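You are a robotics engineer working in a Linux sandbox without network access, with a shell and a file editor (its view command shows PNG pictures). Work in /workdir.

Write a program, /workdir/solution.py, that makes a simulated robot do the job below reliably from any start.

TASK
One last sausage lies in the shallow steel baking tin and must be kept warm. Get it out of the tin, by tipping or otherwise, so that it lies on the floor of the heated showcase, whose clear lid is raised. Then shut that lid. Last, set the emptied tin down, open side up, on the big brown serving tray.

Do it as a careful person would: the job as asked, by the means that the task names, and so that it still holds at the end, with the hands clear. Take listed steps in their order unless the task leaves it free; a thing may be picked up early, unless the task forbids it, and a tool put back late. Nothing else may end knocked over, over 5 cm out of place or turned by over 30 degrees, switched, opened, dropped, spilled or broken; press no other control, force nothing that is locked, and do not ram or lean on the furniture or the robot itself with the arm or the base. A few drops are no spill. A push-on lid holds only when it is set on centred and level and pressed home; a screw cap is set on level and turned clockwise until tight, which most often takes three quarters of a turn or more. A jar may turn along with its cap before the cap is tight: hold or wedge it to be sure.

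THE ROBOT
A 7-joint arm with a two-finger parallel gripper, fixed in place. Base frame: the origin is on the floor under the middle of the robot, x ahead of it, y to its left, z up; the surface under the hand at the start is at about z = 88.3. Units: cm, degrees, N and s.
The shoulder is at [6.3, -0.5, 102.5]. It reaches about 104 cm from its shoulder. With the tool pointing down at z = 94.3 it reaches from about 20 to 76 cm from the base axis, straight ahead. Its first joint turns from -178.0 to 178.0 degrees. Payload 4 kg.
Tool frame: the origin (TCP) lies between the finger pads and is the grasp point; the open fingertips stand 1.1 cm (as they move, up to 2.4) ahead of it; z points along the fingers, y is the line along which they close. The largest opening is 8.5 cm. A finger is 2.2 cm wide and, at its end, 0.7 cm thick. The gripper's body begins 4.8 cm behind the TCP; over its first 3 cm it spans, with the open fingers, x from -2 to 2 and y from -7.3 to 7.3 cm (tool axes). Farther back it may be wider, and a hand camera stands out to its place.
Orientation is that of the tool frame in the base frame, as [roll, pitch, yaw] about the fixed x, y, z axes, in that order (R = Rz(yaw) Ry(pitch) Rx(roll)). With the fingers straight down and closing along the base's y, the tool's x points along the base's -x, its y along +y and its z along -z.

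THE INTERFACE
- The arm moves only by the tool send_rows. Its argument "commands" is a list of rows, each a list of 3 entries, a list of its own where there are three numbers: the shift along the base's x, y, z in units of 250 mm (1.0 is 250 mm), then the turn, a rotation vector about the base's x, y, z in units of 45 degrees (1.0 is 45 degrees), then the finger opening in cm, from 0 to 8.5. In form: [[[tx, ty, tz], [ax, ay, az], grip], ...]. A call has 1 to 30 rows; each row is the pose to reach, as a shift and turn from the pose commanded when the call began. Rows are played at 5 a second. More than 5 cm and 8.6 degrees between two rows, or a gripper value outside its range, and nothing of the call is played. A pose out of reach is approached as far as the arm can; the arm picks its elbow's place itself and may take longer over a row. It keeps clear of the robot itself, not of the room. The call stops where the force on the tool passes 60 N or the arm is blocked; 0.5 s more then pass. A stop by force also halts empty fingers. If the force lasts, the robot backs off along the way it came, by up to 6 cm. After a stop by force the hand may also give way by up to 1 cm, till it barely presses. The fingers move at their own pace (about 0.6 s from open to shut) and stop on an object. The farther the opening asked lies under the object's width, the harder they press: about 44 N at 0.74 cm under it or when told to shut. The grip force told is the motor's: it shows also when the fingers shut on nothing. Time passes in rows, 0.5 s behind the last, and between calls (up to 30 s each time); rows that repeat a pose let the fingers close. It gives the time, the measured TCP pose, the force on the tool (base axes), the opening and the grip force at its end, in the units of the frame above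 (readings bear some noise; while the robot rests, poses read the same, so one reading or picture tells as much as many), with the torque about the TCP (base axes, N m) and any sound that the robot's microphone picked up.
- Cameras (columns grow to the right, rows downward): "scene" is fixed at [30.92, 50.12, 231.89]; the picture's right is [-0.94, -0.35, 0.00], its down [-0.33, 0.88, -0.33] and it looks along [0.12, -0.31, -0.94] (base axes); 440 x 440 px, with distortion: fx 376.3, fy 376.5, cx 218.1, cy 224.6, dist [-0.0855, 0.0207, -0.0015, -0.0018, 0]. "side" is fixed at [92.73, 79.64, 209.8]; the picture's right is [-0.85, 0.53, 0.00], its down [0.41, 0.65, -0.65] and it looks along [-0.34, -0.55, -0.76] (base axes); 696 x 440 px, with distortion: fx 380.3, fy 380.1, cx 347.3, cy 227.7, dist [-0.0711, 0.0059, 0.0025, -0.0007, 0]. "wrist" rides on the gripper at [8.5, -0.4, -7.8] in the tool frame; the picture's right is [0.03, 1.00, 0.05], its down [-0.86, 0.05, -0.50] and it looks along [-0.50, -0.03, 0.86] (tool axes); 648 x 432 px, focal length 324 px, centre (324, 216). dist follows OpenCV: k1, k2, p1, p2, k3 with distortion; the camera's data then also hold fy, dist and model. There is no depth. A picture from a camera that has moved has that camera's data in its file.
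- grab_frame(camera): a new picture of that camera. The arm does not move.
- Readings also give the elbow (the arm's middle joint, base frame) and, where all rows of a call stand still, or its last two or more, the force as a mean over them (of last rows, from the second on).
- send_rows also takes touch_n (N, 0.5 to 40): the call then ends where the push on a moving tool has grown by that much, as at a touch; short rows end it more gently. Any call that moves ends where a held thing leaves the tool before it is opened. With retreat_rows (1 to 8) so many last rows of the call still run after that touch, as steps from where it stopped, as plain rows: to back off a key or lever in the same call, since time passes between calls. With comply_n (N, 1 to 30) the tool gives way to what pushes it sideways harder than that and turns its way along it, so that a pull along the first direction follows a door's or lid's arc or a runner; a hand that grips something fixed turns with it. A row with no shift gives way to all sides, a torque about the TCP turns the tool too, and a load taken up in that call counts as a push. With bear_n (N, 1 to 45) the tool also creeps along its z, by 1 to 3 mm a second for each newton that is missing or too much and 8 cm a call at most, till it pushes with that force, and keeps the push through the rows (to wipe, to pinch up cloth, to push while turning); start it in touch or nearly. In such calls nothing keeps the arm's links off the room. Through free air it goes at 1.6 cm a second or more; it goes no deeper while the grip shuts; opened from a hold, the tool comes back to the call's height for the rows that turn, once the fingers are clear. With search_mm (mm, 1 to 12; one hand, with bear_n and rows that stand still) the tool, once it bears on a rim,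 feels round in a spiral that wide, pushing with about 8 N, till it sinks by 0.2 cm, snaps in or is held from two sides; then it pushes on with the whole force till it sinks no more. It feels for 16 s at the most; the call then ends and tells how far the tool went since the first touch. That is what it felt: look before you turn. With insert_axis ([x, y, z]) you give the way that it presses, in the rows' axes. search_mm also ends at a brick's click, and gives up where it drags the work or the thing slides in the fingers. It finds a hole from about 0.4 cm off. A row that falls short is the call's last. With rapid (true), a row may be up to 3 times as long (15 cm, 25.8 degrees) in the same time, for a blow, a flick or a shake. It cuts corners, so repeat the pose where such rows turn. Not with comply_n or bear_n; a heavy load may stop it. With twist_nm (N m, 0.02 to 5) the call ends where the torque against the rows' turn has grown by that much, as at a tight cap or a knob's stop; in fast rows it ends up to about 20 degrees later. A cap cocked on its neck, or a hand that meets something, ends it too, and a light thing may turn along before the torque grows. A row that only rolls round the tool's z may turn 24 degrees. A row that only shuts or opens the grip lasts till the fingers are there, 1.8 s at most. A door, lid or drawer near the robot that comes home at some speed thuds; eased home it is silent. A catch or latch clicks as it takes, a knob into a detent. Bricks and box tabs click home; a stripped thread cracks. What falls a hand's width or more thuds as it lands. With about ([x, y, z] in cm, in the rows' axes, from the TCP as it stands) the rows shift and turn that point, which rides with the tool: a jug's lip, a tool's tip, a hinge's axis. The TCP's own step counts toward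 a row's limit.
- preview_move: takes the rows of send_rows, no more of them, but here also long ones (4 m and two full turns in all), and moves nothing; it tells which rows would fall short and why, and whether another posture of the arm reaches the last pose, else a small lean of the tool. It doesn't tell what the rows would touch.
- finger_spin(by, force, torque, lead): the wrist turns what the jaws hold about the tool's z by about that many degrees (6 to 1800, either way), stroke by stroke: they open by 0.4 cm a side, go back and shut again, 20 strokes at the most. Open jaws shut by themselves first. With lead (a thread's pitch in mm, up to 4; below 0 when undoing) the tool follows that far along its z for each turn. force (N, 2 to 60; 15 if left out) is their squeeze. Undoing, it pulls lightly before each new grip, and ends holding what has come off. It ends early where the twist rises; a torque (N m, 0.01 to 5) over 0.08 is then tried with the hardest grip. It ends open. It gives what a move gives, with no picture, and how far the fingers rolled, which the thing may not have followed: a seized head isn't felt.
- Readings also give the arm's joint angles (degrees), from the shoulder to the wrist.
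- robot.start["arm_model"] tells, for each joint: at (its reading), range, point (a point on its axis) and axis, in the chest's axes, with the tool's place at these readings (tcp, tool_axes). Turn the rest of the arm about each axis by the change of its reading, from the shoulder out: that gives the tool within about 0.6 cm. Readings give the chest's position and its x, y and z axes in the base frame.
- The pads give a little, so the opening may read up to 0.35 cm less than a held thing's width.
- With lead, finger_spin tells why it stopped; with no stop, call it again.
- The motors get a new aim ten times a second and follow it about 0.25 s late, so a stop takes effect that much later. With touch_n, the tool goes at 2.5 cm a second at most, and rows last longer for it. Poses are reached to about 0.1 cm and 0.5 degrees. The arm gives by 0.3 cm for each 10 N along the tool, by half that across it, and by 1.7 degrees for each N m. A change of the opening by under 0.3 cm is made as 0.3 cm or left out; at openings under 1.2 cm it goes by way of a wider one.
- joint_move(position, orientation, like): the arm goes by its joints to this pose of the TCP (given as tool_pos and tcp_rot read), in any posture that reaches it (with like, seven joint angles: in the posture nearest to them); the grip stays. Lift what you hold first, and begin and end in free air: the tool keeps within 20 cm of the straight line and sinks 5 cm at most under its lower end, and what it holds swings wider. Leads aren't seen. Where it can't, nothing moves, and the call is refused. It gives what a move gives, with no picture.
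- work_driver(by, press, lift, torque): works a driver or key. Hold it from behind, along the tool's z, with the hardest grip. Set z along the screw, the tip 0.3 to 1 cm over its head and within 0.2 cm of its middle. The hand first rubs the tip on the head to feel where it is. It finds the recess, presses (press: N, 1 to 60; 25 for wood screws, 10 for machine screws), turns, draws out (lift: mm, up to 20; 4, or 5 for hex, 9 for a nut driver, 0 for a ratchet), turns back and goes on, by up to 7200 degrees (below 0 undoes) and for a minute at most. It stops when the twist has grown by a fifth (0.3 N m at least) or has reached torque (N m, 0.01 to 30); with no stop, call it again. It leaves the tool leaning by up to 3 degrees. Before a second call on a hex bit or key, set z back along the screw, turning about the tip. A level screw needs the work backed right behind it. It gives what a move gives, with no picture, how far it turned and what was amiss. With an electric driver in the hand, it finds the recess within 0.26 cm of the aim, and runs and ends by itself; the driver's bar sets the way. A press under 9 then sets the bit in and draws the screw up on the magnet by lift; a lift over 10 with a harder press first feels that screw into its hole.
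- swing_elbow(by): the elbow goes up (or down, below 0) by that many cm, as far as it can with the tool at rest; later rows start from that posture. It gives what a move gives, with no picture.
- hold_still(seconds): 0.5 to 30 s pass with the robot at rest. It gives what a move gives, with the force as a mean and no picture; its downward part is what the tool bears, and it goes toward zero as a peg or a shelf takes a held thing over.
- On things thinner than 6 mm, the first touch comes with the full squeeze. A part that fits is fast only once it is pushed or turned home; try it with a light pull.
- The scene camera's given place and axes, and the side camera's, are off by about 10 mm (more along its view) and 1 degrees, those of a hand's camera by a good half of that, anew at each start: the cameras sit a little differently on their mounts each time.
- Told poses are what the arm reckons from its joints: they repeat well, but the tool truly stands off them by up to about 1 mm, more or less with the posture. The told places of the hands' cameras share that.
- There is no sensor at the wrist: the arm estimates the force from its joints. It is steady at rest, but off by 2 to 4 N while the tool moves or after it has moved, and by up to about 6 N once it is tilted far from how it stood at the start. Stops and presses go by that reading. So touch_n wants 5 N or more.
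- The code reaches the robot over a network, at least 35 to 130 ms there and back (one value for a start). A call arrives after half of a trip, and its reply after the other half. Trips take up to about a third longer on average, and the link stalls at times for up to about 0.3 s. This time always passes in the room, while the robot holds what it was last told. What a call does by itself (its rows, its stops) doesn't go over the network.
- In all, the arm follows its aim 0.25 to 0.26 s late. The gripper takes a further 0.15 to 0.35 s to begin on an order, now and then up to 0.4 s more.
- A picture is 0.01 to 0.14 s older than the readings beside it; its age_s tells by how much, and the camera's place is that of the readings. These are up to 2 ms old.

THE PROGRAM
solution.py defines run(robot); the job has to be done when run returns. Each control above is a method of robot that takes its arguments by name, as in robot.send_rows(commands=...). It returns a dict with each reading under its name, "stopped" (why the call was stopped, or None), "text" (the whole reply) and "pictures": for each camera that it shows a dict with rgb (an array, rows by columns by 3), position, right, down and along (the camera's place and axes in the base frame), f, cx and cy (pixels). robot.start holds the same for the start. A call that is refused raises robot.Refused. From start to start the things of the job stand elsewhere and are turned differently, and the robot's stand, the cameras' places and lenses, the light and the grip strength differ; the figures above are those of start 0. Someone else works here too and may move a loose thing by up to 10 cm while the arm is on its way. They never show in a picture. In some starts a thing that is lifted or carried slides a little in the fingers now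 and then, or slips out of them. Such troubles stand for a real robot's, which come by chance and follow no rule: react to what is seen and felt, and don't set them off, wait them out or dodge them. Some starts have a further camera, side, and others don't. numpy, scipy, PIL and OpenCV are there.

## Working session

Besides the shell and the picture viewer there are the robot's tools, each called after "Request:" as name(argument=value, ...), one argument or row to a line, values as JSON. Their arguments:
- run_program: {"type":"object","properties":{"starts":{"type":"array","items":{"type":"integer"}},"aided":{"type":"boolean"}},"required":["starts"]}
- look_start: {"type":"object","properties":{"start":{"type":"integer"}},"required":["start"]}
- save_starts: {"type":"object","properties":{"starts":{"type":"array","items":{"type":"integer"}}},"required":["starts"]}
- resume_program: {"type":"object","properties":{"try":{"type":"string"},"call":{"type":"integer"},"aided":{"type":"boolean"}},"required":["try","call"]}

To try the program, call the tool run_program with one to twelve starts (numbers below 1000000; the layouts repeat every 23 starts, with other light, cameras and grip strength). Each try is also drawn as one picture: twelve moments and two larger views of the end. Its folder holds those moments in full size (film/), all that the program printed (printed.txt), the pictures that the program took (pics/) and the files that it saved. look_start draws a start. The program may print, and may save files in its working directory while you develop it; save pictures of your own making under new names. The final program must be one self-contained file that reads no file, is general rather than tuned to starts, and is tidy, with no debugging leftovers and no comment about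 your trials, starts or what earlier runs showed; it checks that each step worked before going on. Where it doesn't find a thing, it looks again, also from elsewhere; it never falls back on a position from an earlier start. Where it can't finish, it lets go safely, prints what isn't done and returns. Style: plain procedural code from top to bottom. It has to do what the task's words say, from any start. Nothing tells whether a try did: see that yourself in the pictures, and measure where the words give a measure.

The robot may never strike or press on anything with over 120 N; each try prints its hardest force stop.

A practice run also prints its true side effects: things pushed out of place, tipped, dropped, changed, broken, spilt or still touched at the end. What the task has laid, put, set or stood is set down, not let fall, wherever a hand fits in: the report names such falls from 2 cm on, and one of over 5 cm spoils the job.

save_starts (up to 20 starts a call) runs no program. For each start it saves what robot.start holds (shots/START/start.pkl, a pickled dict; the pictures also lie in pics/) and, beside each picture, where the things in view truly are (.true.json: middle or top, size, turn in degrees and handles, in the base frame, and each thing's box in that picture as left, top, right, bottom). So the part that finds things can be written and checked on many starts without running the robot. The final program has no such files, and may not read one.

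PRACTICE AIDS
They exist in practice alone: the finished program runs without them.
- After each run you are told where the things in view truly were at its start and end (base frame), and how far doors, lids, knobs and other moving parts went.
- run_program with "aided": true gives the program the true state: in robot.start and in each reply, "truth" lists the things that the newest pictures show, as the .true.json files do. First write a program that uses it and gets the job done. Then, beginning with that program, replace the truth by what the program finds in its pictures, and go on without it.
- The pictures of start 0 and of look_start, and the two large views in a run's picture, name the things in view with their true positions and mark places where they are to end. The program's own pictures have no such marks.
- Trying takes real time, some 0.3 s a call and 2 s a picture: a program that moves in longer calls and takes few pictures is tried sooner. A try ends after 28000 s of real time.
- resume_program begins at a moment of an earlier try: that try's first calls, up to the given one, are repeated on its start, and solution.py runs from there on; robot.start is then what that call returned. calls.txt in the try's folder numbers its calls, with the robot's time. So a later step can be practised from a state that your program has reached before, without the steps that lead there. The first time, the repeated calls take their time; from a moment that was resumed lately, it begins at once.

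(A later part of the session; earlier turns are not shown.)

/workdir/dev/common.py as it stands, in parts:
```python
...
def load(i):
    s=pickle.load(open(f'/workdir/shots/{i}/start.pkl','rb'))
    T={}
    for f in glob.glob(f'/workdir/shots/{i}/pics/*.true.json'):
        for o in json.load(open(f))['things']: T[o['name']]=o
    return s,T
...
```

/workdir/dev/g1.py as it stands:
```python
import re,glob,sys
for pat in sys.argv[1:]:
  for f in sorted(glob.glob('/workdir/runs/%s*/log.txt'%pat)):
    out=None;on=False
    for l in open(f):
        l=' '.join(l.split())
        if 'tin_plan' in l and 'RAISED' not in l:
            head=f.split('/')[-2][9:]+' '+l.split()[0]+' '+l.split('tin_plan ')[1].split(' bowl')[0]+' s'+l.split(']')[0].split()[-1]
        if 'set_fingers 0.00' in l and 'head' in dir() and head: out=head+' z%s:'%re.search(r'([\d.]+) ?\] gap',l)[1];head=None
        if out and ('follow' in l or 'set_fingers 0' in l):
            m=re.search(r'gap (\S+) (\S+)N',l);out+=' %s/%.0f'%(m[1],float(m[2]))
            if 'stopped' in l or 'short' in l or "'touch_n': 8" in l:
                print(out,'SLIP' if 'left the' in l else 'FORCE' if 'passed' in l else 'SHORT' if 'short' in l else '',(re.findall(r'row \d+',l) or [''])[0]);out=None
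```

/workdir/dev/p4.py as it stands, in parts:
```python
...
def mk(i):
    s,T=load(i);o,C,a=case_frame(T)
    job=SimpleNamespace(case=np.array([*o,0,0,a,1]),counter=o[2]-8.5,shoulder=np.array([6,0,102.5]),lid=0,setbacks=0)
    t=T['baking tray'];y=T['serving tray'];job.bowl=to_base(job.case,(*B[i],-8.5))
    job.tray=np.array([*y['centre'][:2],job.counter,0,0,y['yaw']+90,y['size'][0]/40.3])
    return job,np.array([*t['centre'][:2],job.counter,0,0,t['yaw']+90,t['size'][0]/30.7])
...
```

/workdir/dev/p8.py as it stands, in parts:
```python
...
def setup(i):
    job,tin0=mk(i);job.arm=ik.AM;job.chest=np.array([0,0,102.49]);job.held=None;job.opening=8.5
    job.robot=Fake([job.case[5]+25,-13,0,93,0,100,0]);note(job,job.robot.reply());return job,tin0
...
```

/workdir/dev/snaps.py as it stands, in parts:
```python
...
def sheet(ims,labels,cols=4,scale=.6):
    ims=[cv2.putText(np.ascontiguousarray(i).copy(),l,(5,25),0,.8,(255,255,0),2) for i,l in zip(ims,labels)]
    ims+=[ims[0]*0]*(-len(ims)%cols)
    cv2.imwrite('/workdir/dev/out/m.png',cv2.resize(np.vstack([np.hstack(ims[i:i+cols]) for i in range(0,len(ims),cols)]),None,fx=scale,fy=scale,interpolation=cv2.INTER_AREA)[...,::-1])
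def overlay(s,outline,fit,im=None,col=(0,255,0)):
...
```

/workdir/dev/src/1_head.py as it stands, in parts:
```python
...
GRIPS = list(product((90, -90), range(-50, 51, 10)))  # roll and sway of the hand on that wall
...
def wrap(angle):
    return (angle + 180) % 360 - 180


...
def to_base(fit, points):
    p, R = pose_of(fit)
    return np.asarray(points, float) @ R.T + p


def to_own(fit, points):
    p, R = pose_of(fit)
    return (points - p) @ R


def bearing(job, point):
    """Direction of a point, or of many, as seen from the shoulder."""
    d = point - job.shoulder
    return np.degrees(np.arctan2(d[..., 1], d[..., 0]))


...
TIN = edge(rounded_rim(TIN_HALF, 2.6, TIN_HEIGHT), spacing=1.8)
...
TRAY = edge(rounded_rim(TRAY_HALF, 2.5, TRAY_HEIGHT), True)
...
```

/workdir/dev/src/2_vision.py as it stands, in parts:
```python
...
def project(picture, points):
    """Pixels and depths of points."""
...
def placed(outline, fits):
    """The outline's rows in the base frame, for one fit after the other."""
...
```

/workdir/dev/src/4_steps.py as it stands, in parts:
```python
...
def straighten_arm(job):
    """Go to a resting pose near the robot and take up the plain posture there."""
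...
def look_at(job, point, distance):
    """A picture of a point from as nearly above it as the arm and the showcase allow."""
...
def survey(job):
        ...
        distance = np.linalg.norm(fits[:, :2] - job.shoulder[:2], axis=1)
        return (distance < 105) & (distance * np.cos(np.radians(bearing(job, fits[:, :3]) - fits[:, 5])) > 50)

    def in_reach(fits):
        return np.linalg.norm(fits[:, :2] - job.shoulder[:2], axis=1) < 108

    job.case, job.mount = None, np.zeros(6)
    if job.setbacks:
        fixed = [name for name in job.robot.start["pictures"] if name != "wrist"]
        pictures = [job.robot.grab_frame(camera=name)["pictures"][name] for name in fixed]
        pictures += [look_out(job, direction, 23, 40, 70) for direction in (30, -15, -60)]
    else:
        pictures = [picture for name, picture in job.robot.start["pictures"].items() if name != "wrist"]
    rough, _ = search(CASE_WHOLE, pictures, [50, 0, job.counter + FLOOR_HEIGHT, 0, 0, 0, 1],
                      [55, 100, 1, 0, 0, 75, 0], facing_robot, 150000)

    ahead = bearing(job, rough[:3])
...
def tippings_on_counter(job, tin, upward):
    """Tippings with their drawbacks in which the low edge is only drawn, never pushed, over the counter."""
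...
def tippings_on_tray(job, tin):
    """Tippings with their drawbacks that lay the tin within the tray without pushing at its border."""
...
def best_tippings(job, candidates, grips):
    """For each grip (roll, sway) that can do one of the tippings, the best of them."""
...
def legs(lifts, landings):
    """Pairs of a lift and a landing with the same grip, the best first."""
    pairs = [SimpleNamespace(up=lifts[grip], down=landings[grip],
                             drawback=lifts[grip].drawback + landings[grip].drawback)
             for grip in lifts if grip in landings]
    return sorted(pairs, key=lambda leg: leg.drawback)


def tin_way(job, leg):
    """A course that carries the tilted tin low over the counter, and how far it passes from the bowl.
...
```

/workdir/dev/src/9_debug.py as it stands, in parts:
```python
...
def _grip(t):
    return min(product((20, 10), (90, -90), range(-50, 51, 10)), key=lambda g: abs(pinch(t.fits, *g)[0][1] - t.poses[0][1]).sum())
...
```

View /workdir/runs/040_start95/film.png

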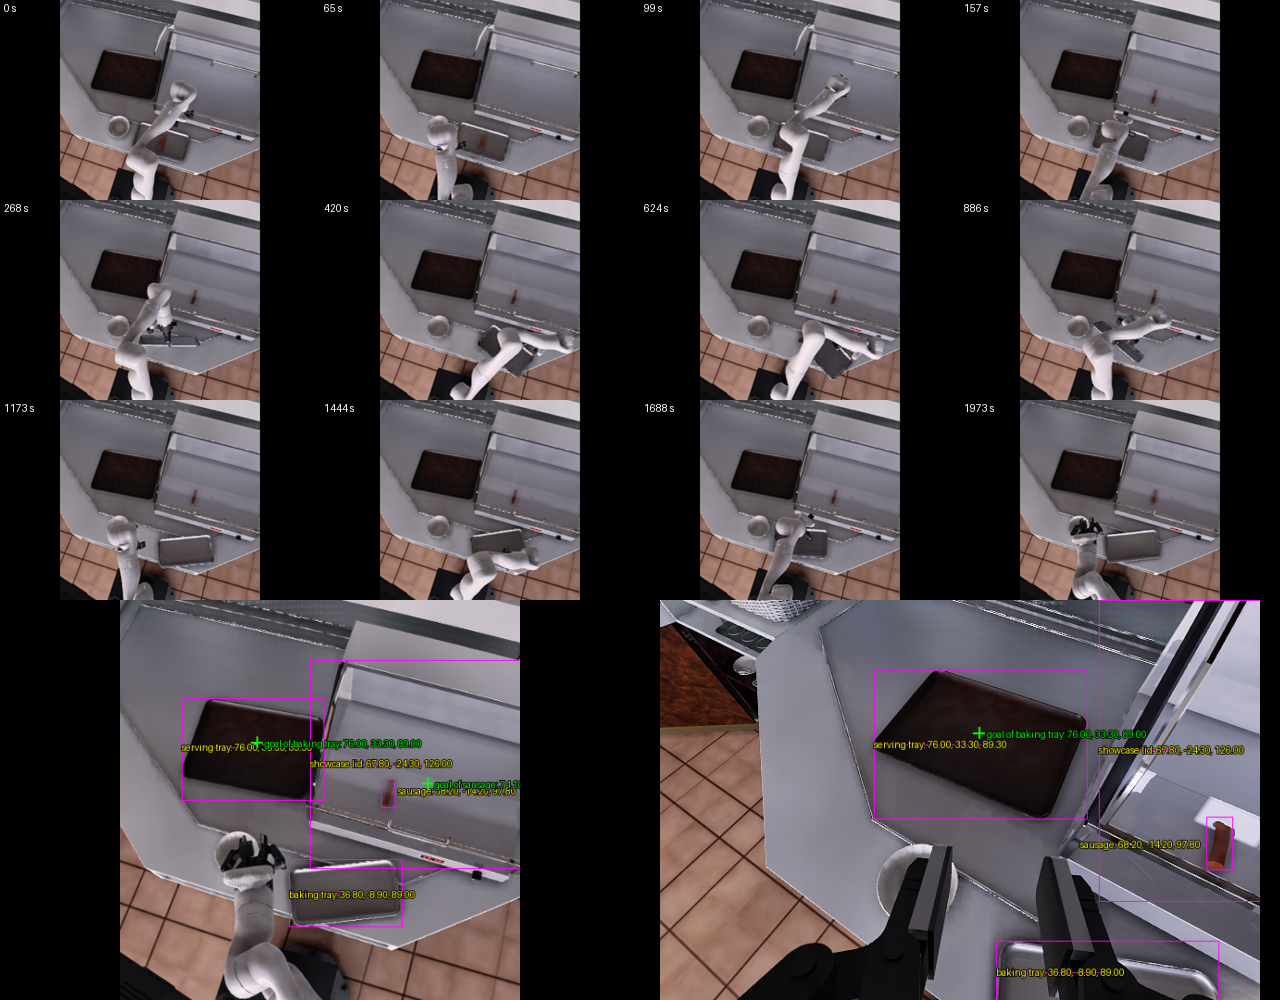

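```bash
cd /workdir/dev && cat common.py snaps.py | head -70; cat > top1.py <<'E'
import sys;sys.argv=['x','0']
from p4 import *
ims=[]
for i in (3,19,0,10,14,21):
    s,T=load(i);job,tin=mk(i);pic=s['pictures']['scene']
    xs,ys=np.mgrid[30:-80:-.25,100:-50:-.3333]
    xs,ys=np.mgrid[30:-80:-.3,100:-50:-.3]
    P=to_base(job.case,np.stack([xs,ys,0*xs-8.5],-1).reshape(-1,3))
    px=project(pic,P)[0].reshape(*xs.shape,2).astype(np.float32)
    im=cv2.remap(pic['rgb'],px[...,0],px[...,1],cv2.INTER_CUBIC)[...,::-1].copy()
    f=lambda X:((np.array([100,30])-to_own(job.case,X)[...,1::-1])/.3).astype(np.int32)
    for x in range(-60,21,20): cv2.line(im,(0,int((30-x)/.3)),(500,int((30-x)/.3)),(0,200,0));cv2.putText(im,str(x),(0,int((30-x)/.3)),0,.4,(0,255,255))
    for y in range(-40,100,20): cv2.line(im,(int((100-y)/.3),0),(int((100-y)/.3),500),(0,200,0));cv2.putText(im,str(y),(int((100-y)/.3),10),0,.4,(0,255,255))
    cv2.circle(im,tuple(map(int,f(job.shoulder))),5,(0,0,255),2)
    cv2.polylines(im,[f(placed(TIN,tin)[:,:3])],True,(0,0,255));cv2.polylines(im,[f(placed(TRAY,job.tray)[:,:3])],True,(0,0,255))
    ims.append(im)
cv2.imwrite('out/m.png',np.vstack([np.hstack(ims[:3]),np.hstack(ims[3:])]))
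for i in range(23):
    job,tin=mk(i);o=lambda X:to_own(job.case,X[:3])[:2].round()
    print(i,'sh',o(job.shoulder),'tin',o(tin),round(wrap(tin[5]-job.case[5])%180),'tray',o(job.tray),round((job.tray[5]-job.case[5])%180),'bowl',o(job.bowl),'d',np.linalg.norm((job.tray[:3]-job.shoulder)[:2]).round(), 'off radial',round((job.tray[5]+90-bearing(job,job.tray[:3])+90)%180-90))
E
OMP_NUM_THREADS=1 python3 top1.py
```

```text
import pickle,json,glob,numpy as np,cv2
def load(i):
    s=pickle.load(open(f'/workdir/shots/{i}/start.pkl','rb'))
    T={}
    for f in glob.glob(f'/workdir/shots/{i}/pics/*.true.json'):
        for o in json.load(open(f))['things']: T[o['name']]=o
    return s,T
def proj(p,X):
    X=np.asarray(X,float); d=X-np.array(p['position'])
    x=d@np.array(p['right']);y=d@np.array(p['down']);z=d@np.array(p['along'])
    x=x/z;y=y/z
    if p.get('dist') is not None:
        k1,k2,p1,p2,k3=p['dist'];r=x*x+y*y;g=1+k1*r+k2*r*r+k3*r**3
        x,y=x*g+2*p1*x*y+p2*(r+2*x*x),y*g+p1*(r+2*y*y)+2*p2*x*y
    return np.stack([p['cx']+p['f']*x,p['cy']+p.get('fy',p['f'])*y],-1)
def case_frame(T):
    l=T['showcase lid'];f=T['heated showcase floor']
    d=np.array(l['pivot'])-np.array(l['handles'][0]);a=np.arctan2(d[1],d[0])
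    R=np.array([[np.cos(a),-np.sin(a),0],[np.sin(a),np.cos(a),0],[0,0,1]])
    return np.array(f['top']),R,np.degrees(a)
def loadpic(f):
    p=json.load(open(f.replace('.png','.json')))
    for k in('position','right','down','along'):p[k]=np.array(p[k])
    p['rgb']=cv2.imread(f)[:,:,::-1].copy();return p
import pickle,glob,cv2,sys
exec(''.join(open('/workdir/dev/src/%s.py'%n).read() for n in('1_head','2_vision','3_motion','4_steps')))
np.set_printoptions(precision=2,suppress=True,linewidth=200)
def snaps(run):
    S=pickle.load(open('/workdir/runs/%s/snaps.pkl'%run,'rb'));F=sorted(glob.glob('/workdir/runs/%s/pics/*wrist.png'%run))[-len(S):]
    for s,f in zip(S,F): s['file']=f
    return S
def full(s):
    if 'rgb' not in s:
        s['rgb']=cv2.imread(s['file'])[...,::-1].copy();s['hidden']=hidden_by(s,s['tool'][:2],finger_balls(s['tool'][2]));s['J']=SimpleNamespace(**s['job'])
    return s
def sheet(ims,labels,cols=4,scale=.6):
    ims=[cv2.putText(np.ascontiguousarray(i).copy(),l,(5,25),0,.8,(255,255,0),2) for i,l in zip(ims,labels)]
    ims+=[ims[0]*0]*(-len(ims)%cols)
    cv2.imwrite('/workdir/dev/out/m.png',cv2.resize(np.vstack([np.hstack(ims[i:i+cols]) for i in range(0,len(ims),cols)]),None,fx=scale,fy=scale,interpolation=cv2.INTER_AREA)[...,::-1])
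def overlay(s,outline,fit,im=None,col=(0,255,0)):
    im=s['rgb'].copy() if im is None else im
    px,n,seen=drawn(s,placed(outline,fit))
    for q in px[seen]: cv2.circle(im,tuple(int(round(v)) for v in q),2,col,-1)
    return im
if __name__=='__main__':
    L=[(a.split(':')[0],int(k)) for a in sys.argv[1:] for k in a.split(':')[1].split(',')]
    sheet([full(snaps(r)[k-1])['rgb'] for r,k in L],['%s:%d'%(r[4:],k) for r,k in L])
0 sh [-69.  16.] tin [-37.  36.] 0 tray [-4. 67.] 87 bowl [-40.  67.] d 82.0 off radial -41
1 sh [-61.  16.] tin [-37.  37.] 0 tray [-5. 78.] 62 bowl [-40.  72.] d 84.0 off radial -76
2 sh [-71.  34.] tin [-37.  35.] 180 tray [ 1. 72.] 78 bowl [-32.  60.] d 81.0 off radial -40
3 sh [-69.  23.] tin [-37.  22.] 0 tray [ 1. 58.] 5 bowl [-36.  49.] d 78.0 off radial 69
4 sh [-64.  18.] tin [-37.  34.] 0 tray [-0. 70.] 26 bowl [-41.  56.] d 82.0 off radial 78
5 sh [-63.  37.] tin [-31.  29.] 0 tray [18. 63.] 63 bowl [-37.  59.] d 85.0 off radial -45
6 sh [-64.  38.] tin [-37.  33.] 0 tray [ 8. 73.] 172 bowl [-40.  68.] d 80.0 off radial 56
7 sh [-63.  18.] tin [-32.  29.] 180 tray [ 8. 57.] 133 bowl [-35.  64.] d 81.0 off radial 14
8 sh [-63.  22.] tin [-37.  33.] 180 tray [ 8. 74.] 67 bowl [-38.  71.] d 88.0 off radial -60
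9 sh [-63.  23.] tin [-37.  45.] 0 tray [ 7. 71.] 27 bowl [-39.  78.] d 85.0 off radial 82
10 sh [-65.  17.] tin [-37.  33.] 0 tray [-2. 69.] 12 bowl [-44.  65.] d 82.0 off radial 63
11 sh [-68.  16.] tin [-37.  45.] 0 tray [ 4. 61.] 4 bowl [-34.  71.] d 85.0 off radial 63
12 sh [-73.  22.] tin [-37.  24.] 180 tray [ 2. 54.] 177 bowl [-44.  56.] d 82.0 off radial 63
13 sh [-65.  27.] tin [-37.  47.] 0 tray [ 6. 60.] 148 bowl [-32.  77.] d 78.0 off radial 33
14 sh [-75.  35.] tin [-37.  24.] 0 tray [ 9. 64.] 39 bowl [-38.  58.] d 89.0 off radial -70
15 sh [-69.  23.] tin [-33.  29.] 0 tray [ 7. 65.] 94 bowl [-28.  60.] d 87.0 off radial -24
16 sh [-65.  51.] tin [-37.  34.] 179 tray [13. 58.] 71 bowl [-34.  62.] d 78.0 off radial -23
17 sh [-69.  45.] tin [-37.  45.] 180 tray [-6. 79.] 100 bowl [-38.  80.] d 71.0 off radial -19
18 sh [-76.  34.] tin [-37.  40.] 180 tray [ 7. 71.] 45 bowl [-33.  71.] d 91.0 off radial -70
19 sh [-64.  10.] tin [-37.  34.] 180 tray [ 6. 76.] 4 bowl [-35.  59.] d 96.0 off radial 51
20 sh [-70.  29.] tin [-37.  33.] 180 tray [ 7. 71.] 46 bowl [-38.  69.] d 88.0 off radial -73
21 sh [-69.  26.] tin [-37.  34.] 180 tray [-1. 73.] 24 bowl [-36.  70.] d 82.0 off radial 79
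22 sh [-67.  25.] tin [-30.  29.] 180 tray [-1. 66.] 6 bowl [-35.  64.] d 78.0 off radial 63
```

View /workdir/dev/out/m.png

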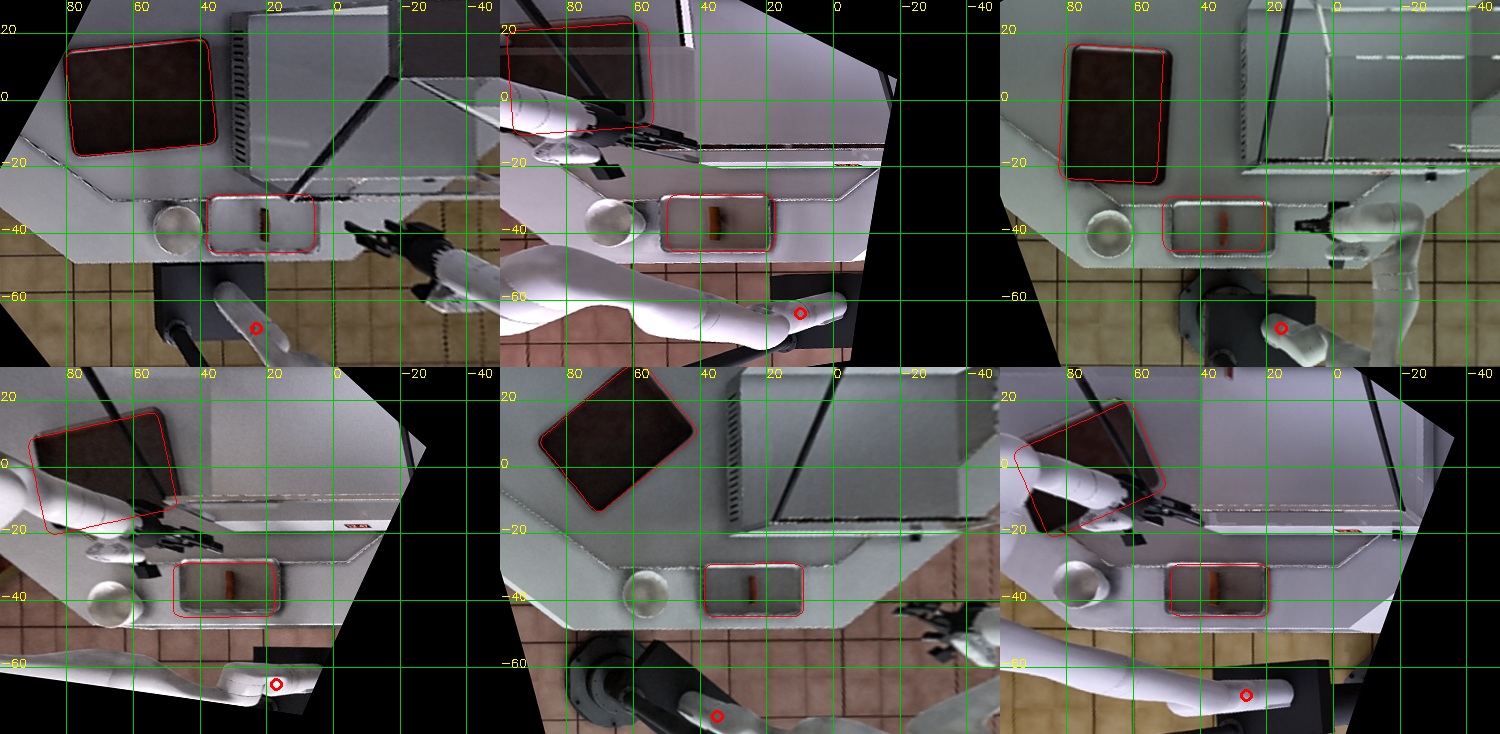

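```bash
cd /workdir/dev && python3 g1.py 030 040 | cut -c1-170 | grep -v "^95\|^88"
```

```text
71 t159 N 26 tilt 42 grip (20, 90, 20) 20 s1. z90.07: 0.37/29 0.41/29 0.41/29 0.41/30 0.37/29  row 9
71 t235 N 26 tilt 41 grip (10, 90, -30) 20 s1. z90.02: 0.54/31 0.41/29 0.41/30 0.41/29 0.37/29  row 11
72 t190 N 20 tilt 58 grip (10, -90, 20) 20 s1.06 z91.04: 0.59/23 0.40/21 0.00/19 SLIP row 18
73 t150 N 35 tilt 37 grip (20, 90, 30) 20 s1.02 z90.25: 0.36/39 0.00/35 SLIP row 6
73 t192 N 35 tilt 37 grip (10, 90, 30) 20 s1.03 z90.37: 0.55/41 0.40/39 0.44/40 0.36/39 0.36/40  row 8
74 t160 N 27 tilt 37 grip (10, 90, 10) 10 s0.99 z90.75: 0.56/33 0.37/31 0.40/30 0.40/31 0.43/31  row 8
74 t222 N 27 tilt 38 grip (20, 90, -30) 20 s1. z90.89: 0.37/30 0.00/25 SLIP row 10
74 t263 N 27 tilt 37 grip (10, 90, -30) 20 s0.99 z90.93: 0.56/33 0.37/31 0.37/30 0.40/31 0.37/30  row 11
78 t169 N 33 tilt 37 grip (10, 90, 30) 20 s1.01 z92.02: 0.52/39 0.36/37 0.41/37 0.41/37 0.36/37  row 11
79 t158 N 27 tilt 39 grip (20, 90, 40) 20 s0.99 z90.34: 0.36/32 0.36/33 0.00/29 SLIP row 4
79 t202 N 27 tilt 39 grip (20, 90, 40) 20 s1. z90.38: 0.36/32 0.36/32 0.00/29 SLIP row 8
79 t256 N 27 tilt 40 grip (20, 90, 30) 10 s1. z90.24: 0.36/33 0.40/32 0.36/32 0.44/33 0.48/33  row 8
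80 t160 N 34 tilt 37 grip (10, 90, 30) 20 s1.06 z91.2: 0.60/41 0.41/39 0.41/39 0.43/39 0.36/39  row 11
81 t161 N 18 tilt 58 grip (10, -90, 30) 20 s1.04 z90.44: 0.59/24 0.44/22 0.41/22 0.41/22 0.37/22  row 9
82 t158 N 28 tilt 47 grip (20, -90, 20) 20 s1.09 z91.39: 0.40/32 0.44/32 0.40/31 0.44/32 0.40/32  row 10
84 t155 N 24 tilt 44 grip (10, 90, 10) 20 s0.98 z91.11: 0.56/9 0.56/30 0.00/25 SLIP row 5
84 t219 N 24 tilt 44 grip (10, -90, 0) 20 s0.98 z90.98: 0.56/24 0.37/21 0.40/21 0.37/21 0.37/21  row 7
84 t283 N 24 tilt 44 grip (20, 90, -50) 10 s0.98 z91.1: 0.37/28 0.37/28 0.37/28 0.40/29 0.53/30  row 11
86 t157 N 26 tilt 45 grip (20, -90, 20) 20 s1.03 z91.66: 0.37/30 0.40/30 0.40/30 0.40/29 0.37/30  row 10
72 t167 N 19 tilt 58 grip (10, -90, -10) 10 s1.06 z90.95: 0.59/8 0.59/23 0.53/22 0.53/22 0.43/21 FORCE row 4
72 t242 N 19 tilt 50 grip (10, 90, 20) 20 s1.06 z91.05: 0.59/23 0.53/22 0.47/22 0.43/21 0.47/22 0.40/21 0.37/21  row 6
72 t329 N 19 tilt 58 grip (10, 90, 20) 10 s1.07 z91.22: 0.59/23 0.53/22 0.53/22 0.40/21 0.40/21 0.47/22 0.47/22  row 6
72 t404 N 19 tilt 58 grip (10, 90, 20) 10 s1.06 z91.2: 0.56/23 0.47/22 0.53/22 0.40/21 0.40/21 0.47/22 0.47/22  row 6
72 t476 N 19 tilt 58 grip (10, -90, 20) 10 s1.07 z91.21: 0.56/22 0.53/22 0.53/22 0.40/21 0.00/17 SLIP row 10
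72 t544 N 19 tilt 50 grip (10, 90, -10) 10 s1.06 z91.01: 0.59/23 0.53/21 0.53/22 0.43/22 0.00/19 1.40/0 1.40/0 1.40/0 8.53/0 8.53/0 2.60/0 2.60/0 2.60/0 2.60/0  row 14
72 t661 N 19 tilt 58 grip (10, 90, -10) 20 s1.07 z90.99: 0.59/23 0.53/22 0.53/22 0.43/21 0.43/21 0.40/21 0.40/21  row 6
72 t739 N 19 tilt 58 grip (10, 90, -10) 20 s1.07 z90.99: 0.59/23 0.53/22 0.53/22 0.40/21 0.40/21 0.37/21 0.40/20  row 7
72 t802 N 19 tilt 58 grip (10, 90, 20) 10 s1.07 z91.1: 0.59/23 0.53/21 0.53/22 0.00/19 SLIP row 12
72 t855 N 19 tilt 58 grip (10, -90, -10) 10 s1.05 z90.94: 0.59/8 0.59/24 0.47/22 0.53/22 0.40/21 0.40/20 0.47/21 0.56/23  row 8
72 t934 N 19 tilt 58 grip (10, -90, 20) 20 s1.06 z91.05: 0.59/24 0.53/22 0.53/22 0.40/21 0.00/19 SLIP row 30
89 t161 N 18 tilt 57 grip (20, 90, 30) 20 s0.96 z91.18: 0.35/18 0.38/19 0.38/18 0.35/18 0.35/18 0.35/19 0.35/18  row 9
89 t230 N 18 tilt 57 grip (10, 90, -50) 20 s0.96 z90.99: 0.58/7 0.58/20 0.48/20 0.45/20 0.35/18 0.35/18 0.38/18 0.35/18  row 12
90 t163 N 26 tilt 38 grip (20, 90, 40) 20 s0.97 z90.54: 0.36/28 0.36/28 0.36/29 0.00/26 SLIP row 14
90 t212 N 26 tilt 38 grip (10, 90, 40) 20 s0.97 z90.42: 0.58/32 0.47/30 0.47/29 0.00/26 SLIP row 10
90 t266 N 26 tilt 37 grip (20, 90, 40) 20 s0.96 z90.38: 0.36/28 0.36/28 0.36/28 0.36/28 0.36/28 0.36/28 0.36/28  row 9
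91 t169 N 31 tilt 44 grip (10, 90, 30) 20 s1.11 z91.92: 0.64/38 0.56/37 0.52/37 0.44/36 0.44/36 0.44/36 0.40/36  row 11
92 t170 N 30 tilt 37 grip (10, -90, -40) 20 s0.99 z91.13: 0.56/36 0.48/36 0.48/35 0.36/34 0.36/34 0.40/34 0.36/34  row 11
93 t172 N 28 tilt 37 grip (20, 90, 10) 20 s0.98 z91.57: 0.36/34 0.36/34 0.40/34 0.00/28 SLIP row 6
93 t247 N 28 tilt 37 grip (20, 90, 20) 10 s1. z91.63: 0.36/33 0.40/33 0.40/34 0.40/33 0.40/33 0.43/34 0.49/34  row 8
93 t320 N 28 tilt 37 grip (20, 90, -40) 20 s1. z91.57: 0.36/33 0.36/33 0.36/33 0.40/33 0.43/34 0.36/33 0.36/33  row 8
94 t162 N 17 tilt 58 grip (10, -90, 30) 20 s1. z90.: 0.56/20 0.48/19 0.48/19 0.39/18 0.39/18 0.36/18 0.36/18  row 5
94 t238 N 17 tilt 58 grip (20, 90, -30) 20 s0.99 z89.94: 0.39/18 0.36/18 0.39/17 0.39/19 0.00/17 SLIP row 16
94 t291 N 17 tilt 58 grip (10, -90, 10) 20 s0.99 z89.99: 0.56/20 0.48/19 0.48/19 0.39/17 0.36/18 0.36/18 0.36/18  row 8
94 t362 N 17 tilt 58 grip (20, 90, -30) 20 s1. z89.98: 0.36/18 0.39/17 0.39/18 0.36/18 0.39/18 0.36/17 0.39/17  row 10
96 t164 N 33 tilt 37 grip (20, 90, 30) 20 s1.01 z90.21: 0.34/38 0.42/37 0.42/38 0.42/38 0.42/37 0.42/37 0.34/38  row 12
97 t175 N 34 tilt 37 grip (10, 90, 10) 20 s0.98 z90.77: 0.56/41 0.48/40 0.48/40 0.36/40 0.36/39 0.36/39 0.36/40  row 9
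97 t244 N 34 tilt 37 grip (10, 90, -20) 20 s1. z90.85: 0.56/41 0.48/40 0.48/40 0.36/40 0.36/39 0.41/39 0.36/39  row 11
98 t183 N 32 tilt 37 grip (20, -90, 40) 20 s0.97 z91.68: 0.36/40 0.36/40 0.36/40 0.36/40 0.36/40 0.36/40 0.36/40  row 11
```

```bash
cd /workdir/dev && cat > p9.py <<'E'
# all direct legs for each tilt
from p8 import *
i=int(sys.argv[1]);job,tin=setup(i);job.strength=20
straighten_arm(job);look_at(job,job.tray[:3],48);look_at(job,tin[:3],32);look_at(job,tin[:3],24)
for job.tilt in (58,50,42,34,26):
    t0=time.time()
    lifts = best_tippings(job, tippings_on_counter(job, tin, True), GRIPS)
    landings = best_tippings(job, tippings_on_tray(job, tin), GRIPS)
    f=lambda D:' '.join('%d,%d:%.1f(%d>%d)'%(*g,o.drawback,wrap(o.fits[0,5]-job.case[5]),wrap(o.fits[-1,5]-job.case[5])) for g,o in D.items())
    print('TILT',job.tilt,'%.0fs'%(time.time()-t0),'\n lifts',f(lifts),'\n land',f(landings))
    for leg in legs(lifts,landings)[:5]:
        try:
            w,b=tin_way(job,leg);print('  ',_grip(leg.up),'d%.1f bowl %.1f'%(leg.drawback,b),'minx %.0f'%to_own(job.case,w[:,:3])[:,0].min())
        except Setback: print('  ',_grip(leg.up),'none')
E
export OMP_NUM_THREADS=1; (python3 p9.py 3 > out/a.txt & python3 p9.py 19 > out/b.txt; wait); cat out/a.txt out/b.txt
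```

```text
TILT 58 4s 
 lifts 90,-10:5.6(0>15) 90,0:6.0(0>-29) 90,10:5.2(0>-29) 90,20:3.5(0>-14) 90,30:2.8(0>-14) 90,40:2.6(0>-14) -90,-10:5.6(0>15) -90,0:6.0(0>-29) -90,10:5.2(0>-29) -90,20:3.5(0>-14) -90,30:2.8(0>-14) -90,40:3.7(0>-14) -90,50:4.5(0>0) 
 land 90,-50:5.7(15>75) 90,-40:4.7(15>90) 90,-30:6.2(15>90) 90,-20:7.3(15>90) -90,-50:7.2(15>60) -90,-40:6.5(15>60) -90,-30:7.9(5>65) -90,10:7.9(5>-54) -90,20:5.2(5>-54) -90,30:3.5(-4>-64)
TILT 58 4s 
 lifts 90,10:4.1(179>-165) 90,20:4.7(179>149) 90,30:4.0(179>164) 90,40:3.1(179>164) -90,-10:3.4(0>-15) -90,0:2.5(0>-15) -90,10:2.4(0>0) -90,20:7.9(179>-150) 
 land -90,40:6.9(-6>-36) -90,50:4.2(-6>-51)
TILT 50 4s 
 lifts 90,10:3.6(179>-165) 90,20:4.5(179>164) 90,30:3.0(179>164) 90,40:2.7(179>179) -90,-10:2.9(0>-15) -90,0:1.9(0>0) -90,10:1.9(0>0) 
 land -90,40:5.4(3>-26) -90,50:3.4(-6>-36)
TILT 42 4s 
 lifts 90,10:3.0(179>-165) 90,20:2.8(179>179) 90,30:2.1(179>179) 90,40:2.2(179>179) -90,-40:6.7(0>14) -90,-30:6.9(0>-30) -90,-10:2.3(0>0) -90,0:1.9(0>0) -90,10:1.9(0>0) -90,20:7.3(179>-165) -90,40:6.8(179>-165) 
 land -90,40:4.6(3>-11) -90,50:2.7(-6>-21)Traceback (most recent call last):
  File "/workdir/dev/p9.py", line 13, in <module>
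    w,b=tin_way(job,leg);print('  ',_grip(leg.up),'d%.1f bowl %.1f'%(leg.drawback,b),'minx %.0f'%to_own(job.case,w[:,:3])[:,0].min())
                                    ^^^^^
NameError: name '_grip' is not defined
Traceback (most recent call last):
  File "/workdir/dev/p9.py", line 13, in <module>
    w,b=tin_way(job,leg);print('  ',_grip(leg.up),'d%.1f bowl %.1f'%(leg.drawback,b),'minx %.0f'%to_own(job.case,w[:,:3])[:,0].min())
                                    ^^^^^
NameError: name '_grip' is not defined
```

```bash
cd /workdir/dev && sed -i 's/^i=int/from p4 import _grip\ni=int/' p9.py; export OMP_NUM_THREADS=1; (python3 p9.py 3 > out/a.txt & python3 p9.py 19 > out/b.txt; wait); cat out/a.txt out/b.txt | grep -v "^ l"
```

```text
TILT 58 4s 
   (10, -90, 30) d6.4 bowl -7.4 minx -42
   (10, -90, 20) d8.7 bowl -8.1 minx -42
   (10, -90, 10) d13.1 bowl -8.2 minx -44
TILT 50 4s 
   (10, -90, 30) d4.9 bowl -4.0 minx -41
   (10, 90, 30) d5.6 bowl -6.5 minx -41
   (10, -90, 20) d6.9 bowl -3.5 minx -41
   (10, 90, 20) d8.2 bowl -6.8 minx -41
   (10, -90, 10) d10.3 bowl -4.1 minx -39
TILT 42 5s 
   (10, 90, 30) d3.6 bowl -4.4 minx -43
   (10, -90, 30) d3.6 bowl -1.4 minx -43
   (10, 90, 20) d4.9 bowl -4.3 minx -43
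   (10, -90, 20) d4.9 bowl -1.3 minx -43
   (10, -90, 10) d8.2 bowl -1.1 minx -41
TILT 34 5s 
   (10, 90, 30) d3.1 bowl -5.0 minx -44
   (10, -90, 30) d3.2 bowl -1.5 minx -44
   (10, 90, 20) d3.9 bowl -5.0 minx -44
   (10, -90, 20) d3.9 bowl -1.5 minx -44
   (10, 90, 10) d5.2 bowl -5.9 minx -43
TILT 26 5s 
   (10, 90, 30) d2.7 bowl -5.5 minx -46
   (10, -90, 30) d2.8 bowl -2.3 minx -46
   (10, 90, 20) d3.5 bowl -5.6 minx -46
   (10, -90, 20) d3.5 bowl -2.3 minx -46
   (10, -90, 10) d4.7 bowl -2.2 minx -44
TILT 58 4s 
TILT 50 4s 
TILT 42 4s 
   (10, -90, 40) d11.4 bowl -10.7 minx -32
TILT 34 4s 
   (10, 90, 40) d6.0 bowl -8.4 minx -43
   (10, -90, 50) d6.4 bowl -9.3 minx -34
   (10, -90, 40) d7.1 bowl -9.0 minx -33
TILT 26 4s 
   (10, 90, 40) d4.3 bowl -9.9 minx -44
   (10, -90, 50) d6.2 bowl -7.5 minx -35
   (20, 90, 30) d6.5 bowl -9.9 minx -44
   (10, -90, 40) d6.6 bowl -6.6 minx -34
   (10, -90, 30) d10.3 bowl -3.3 minx -34
```

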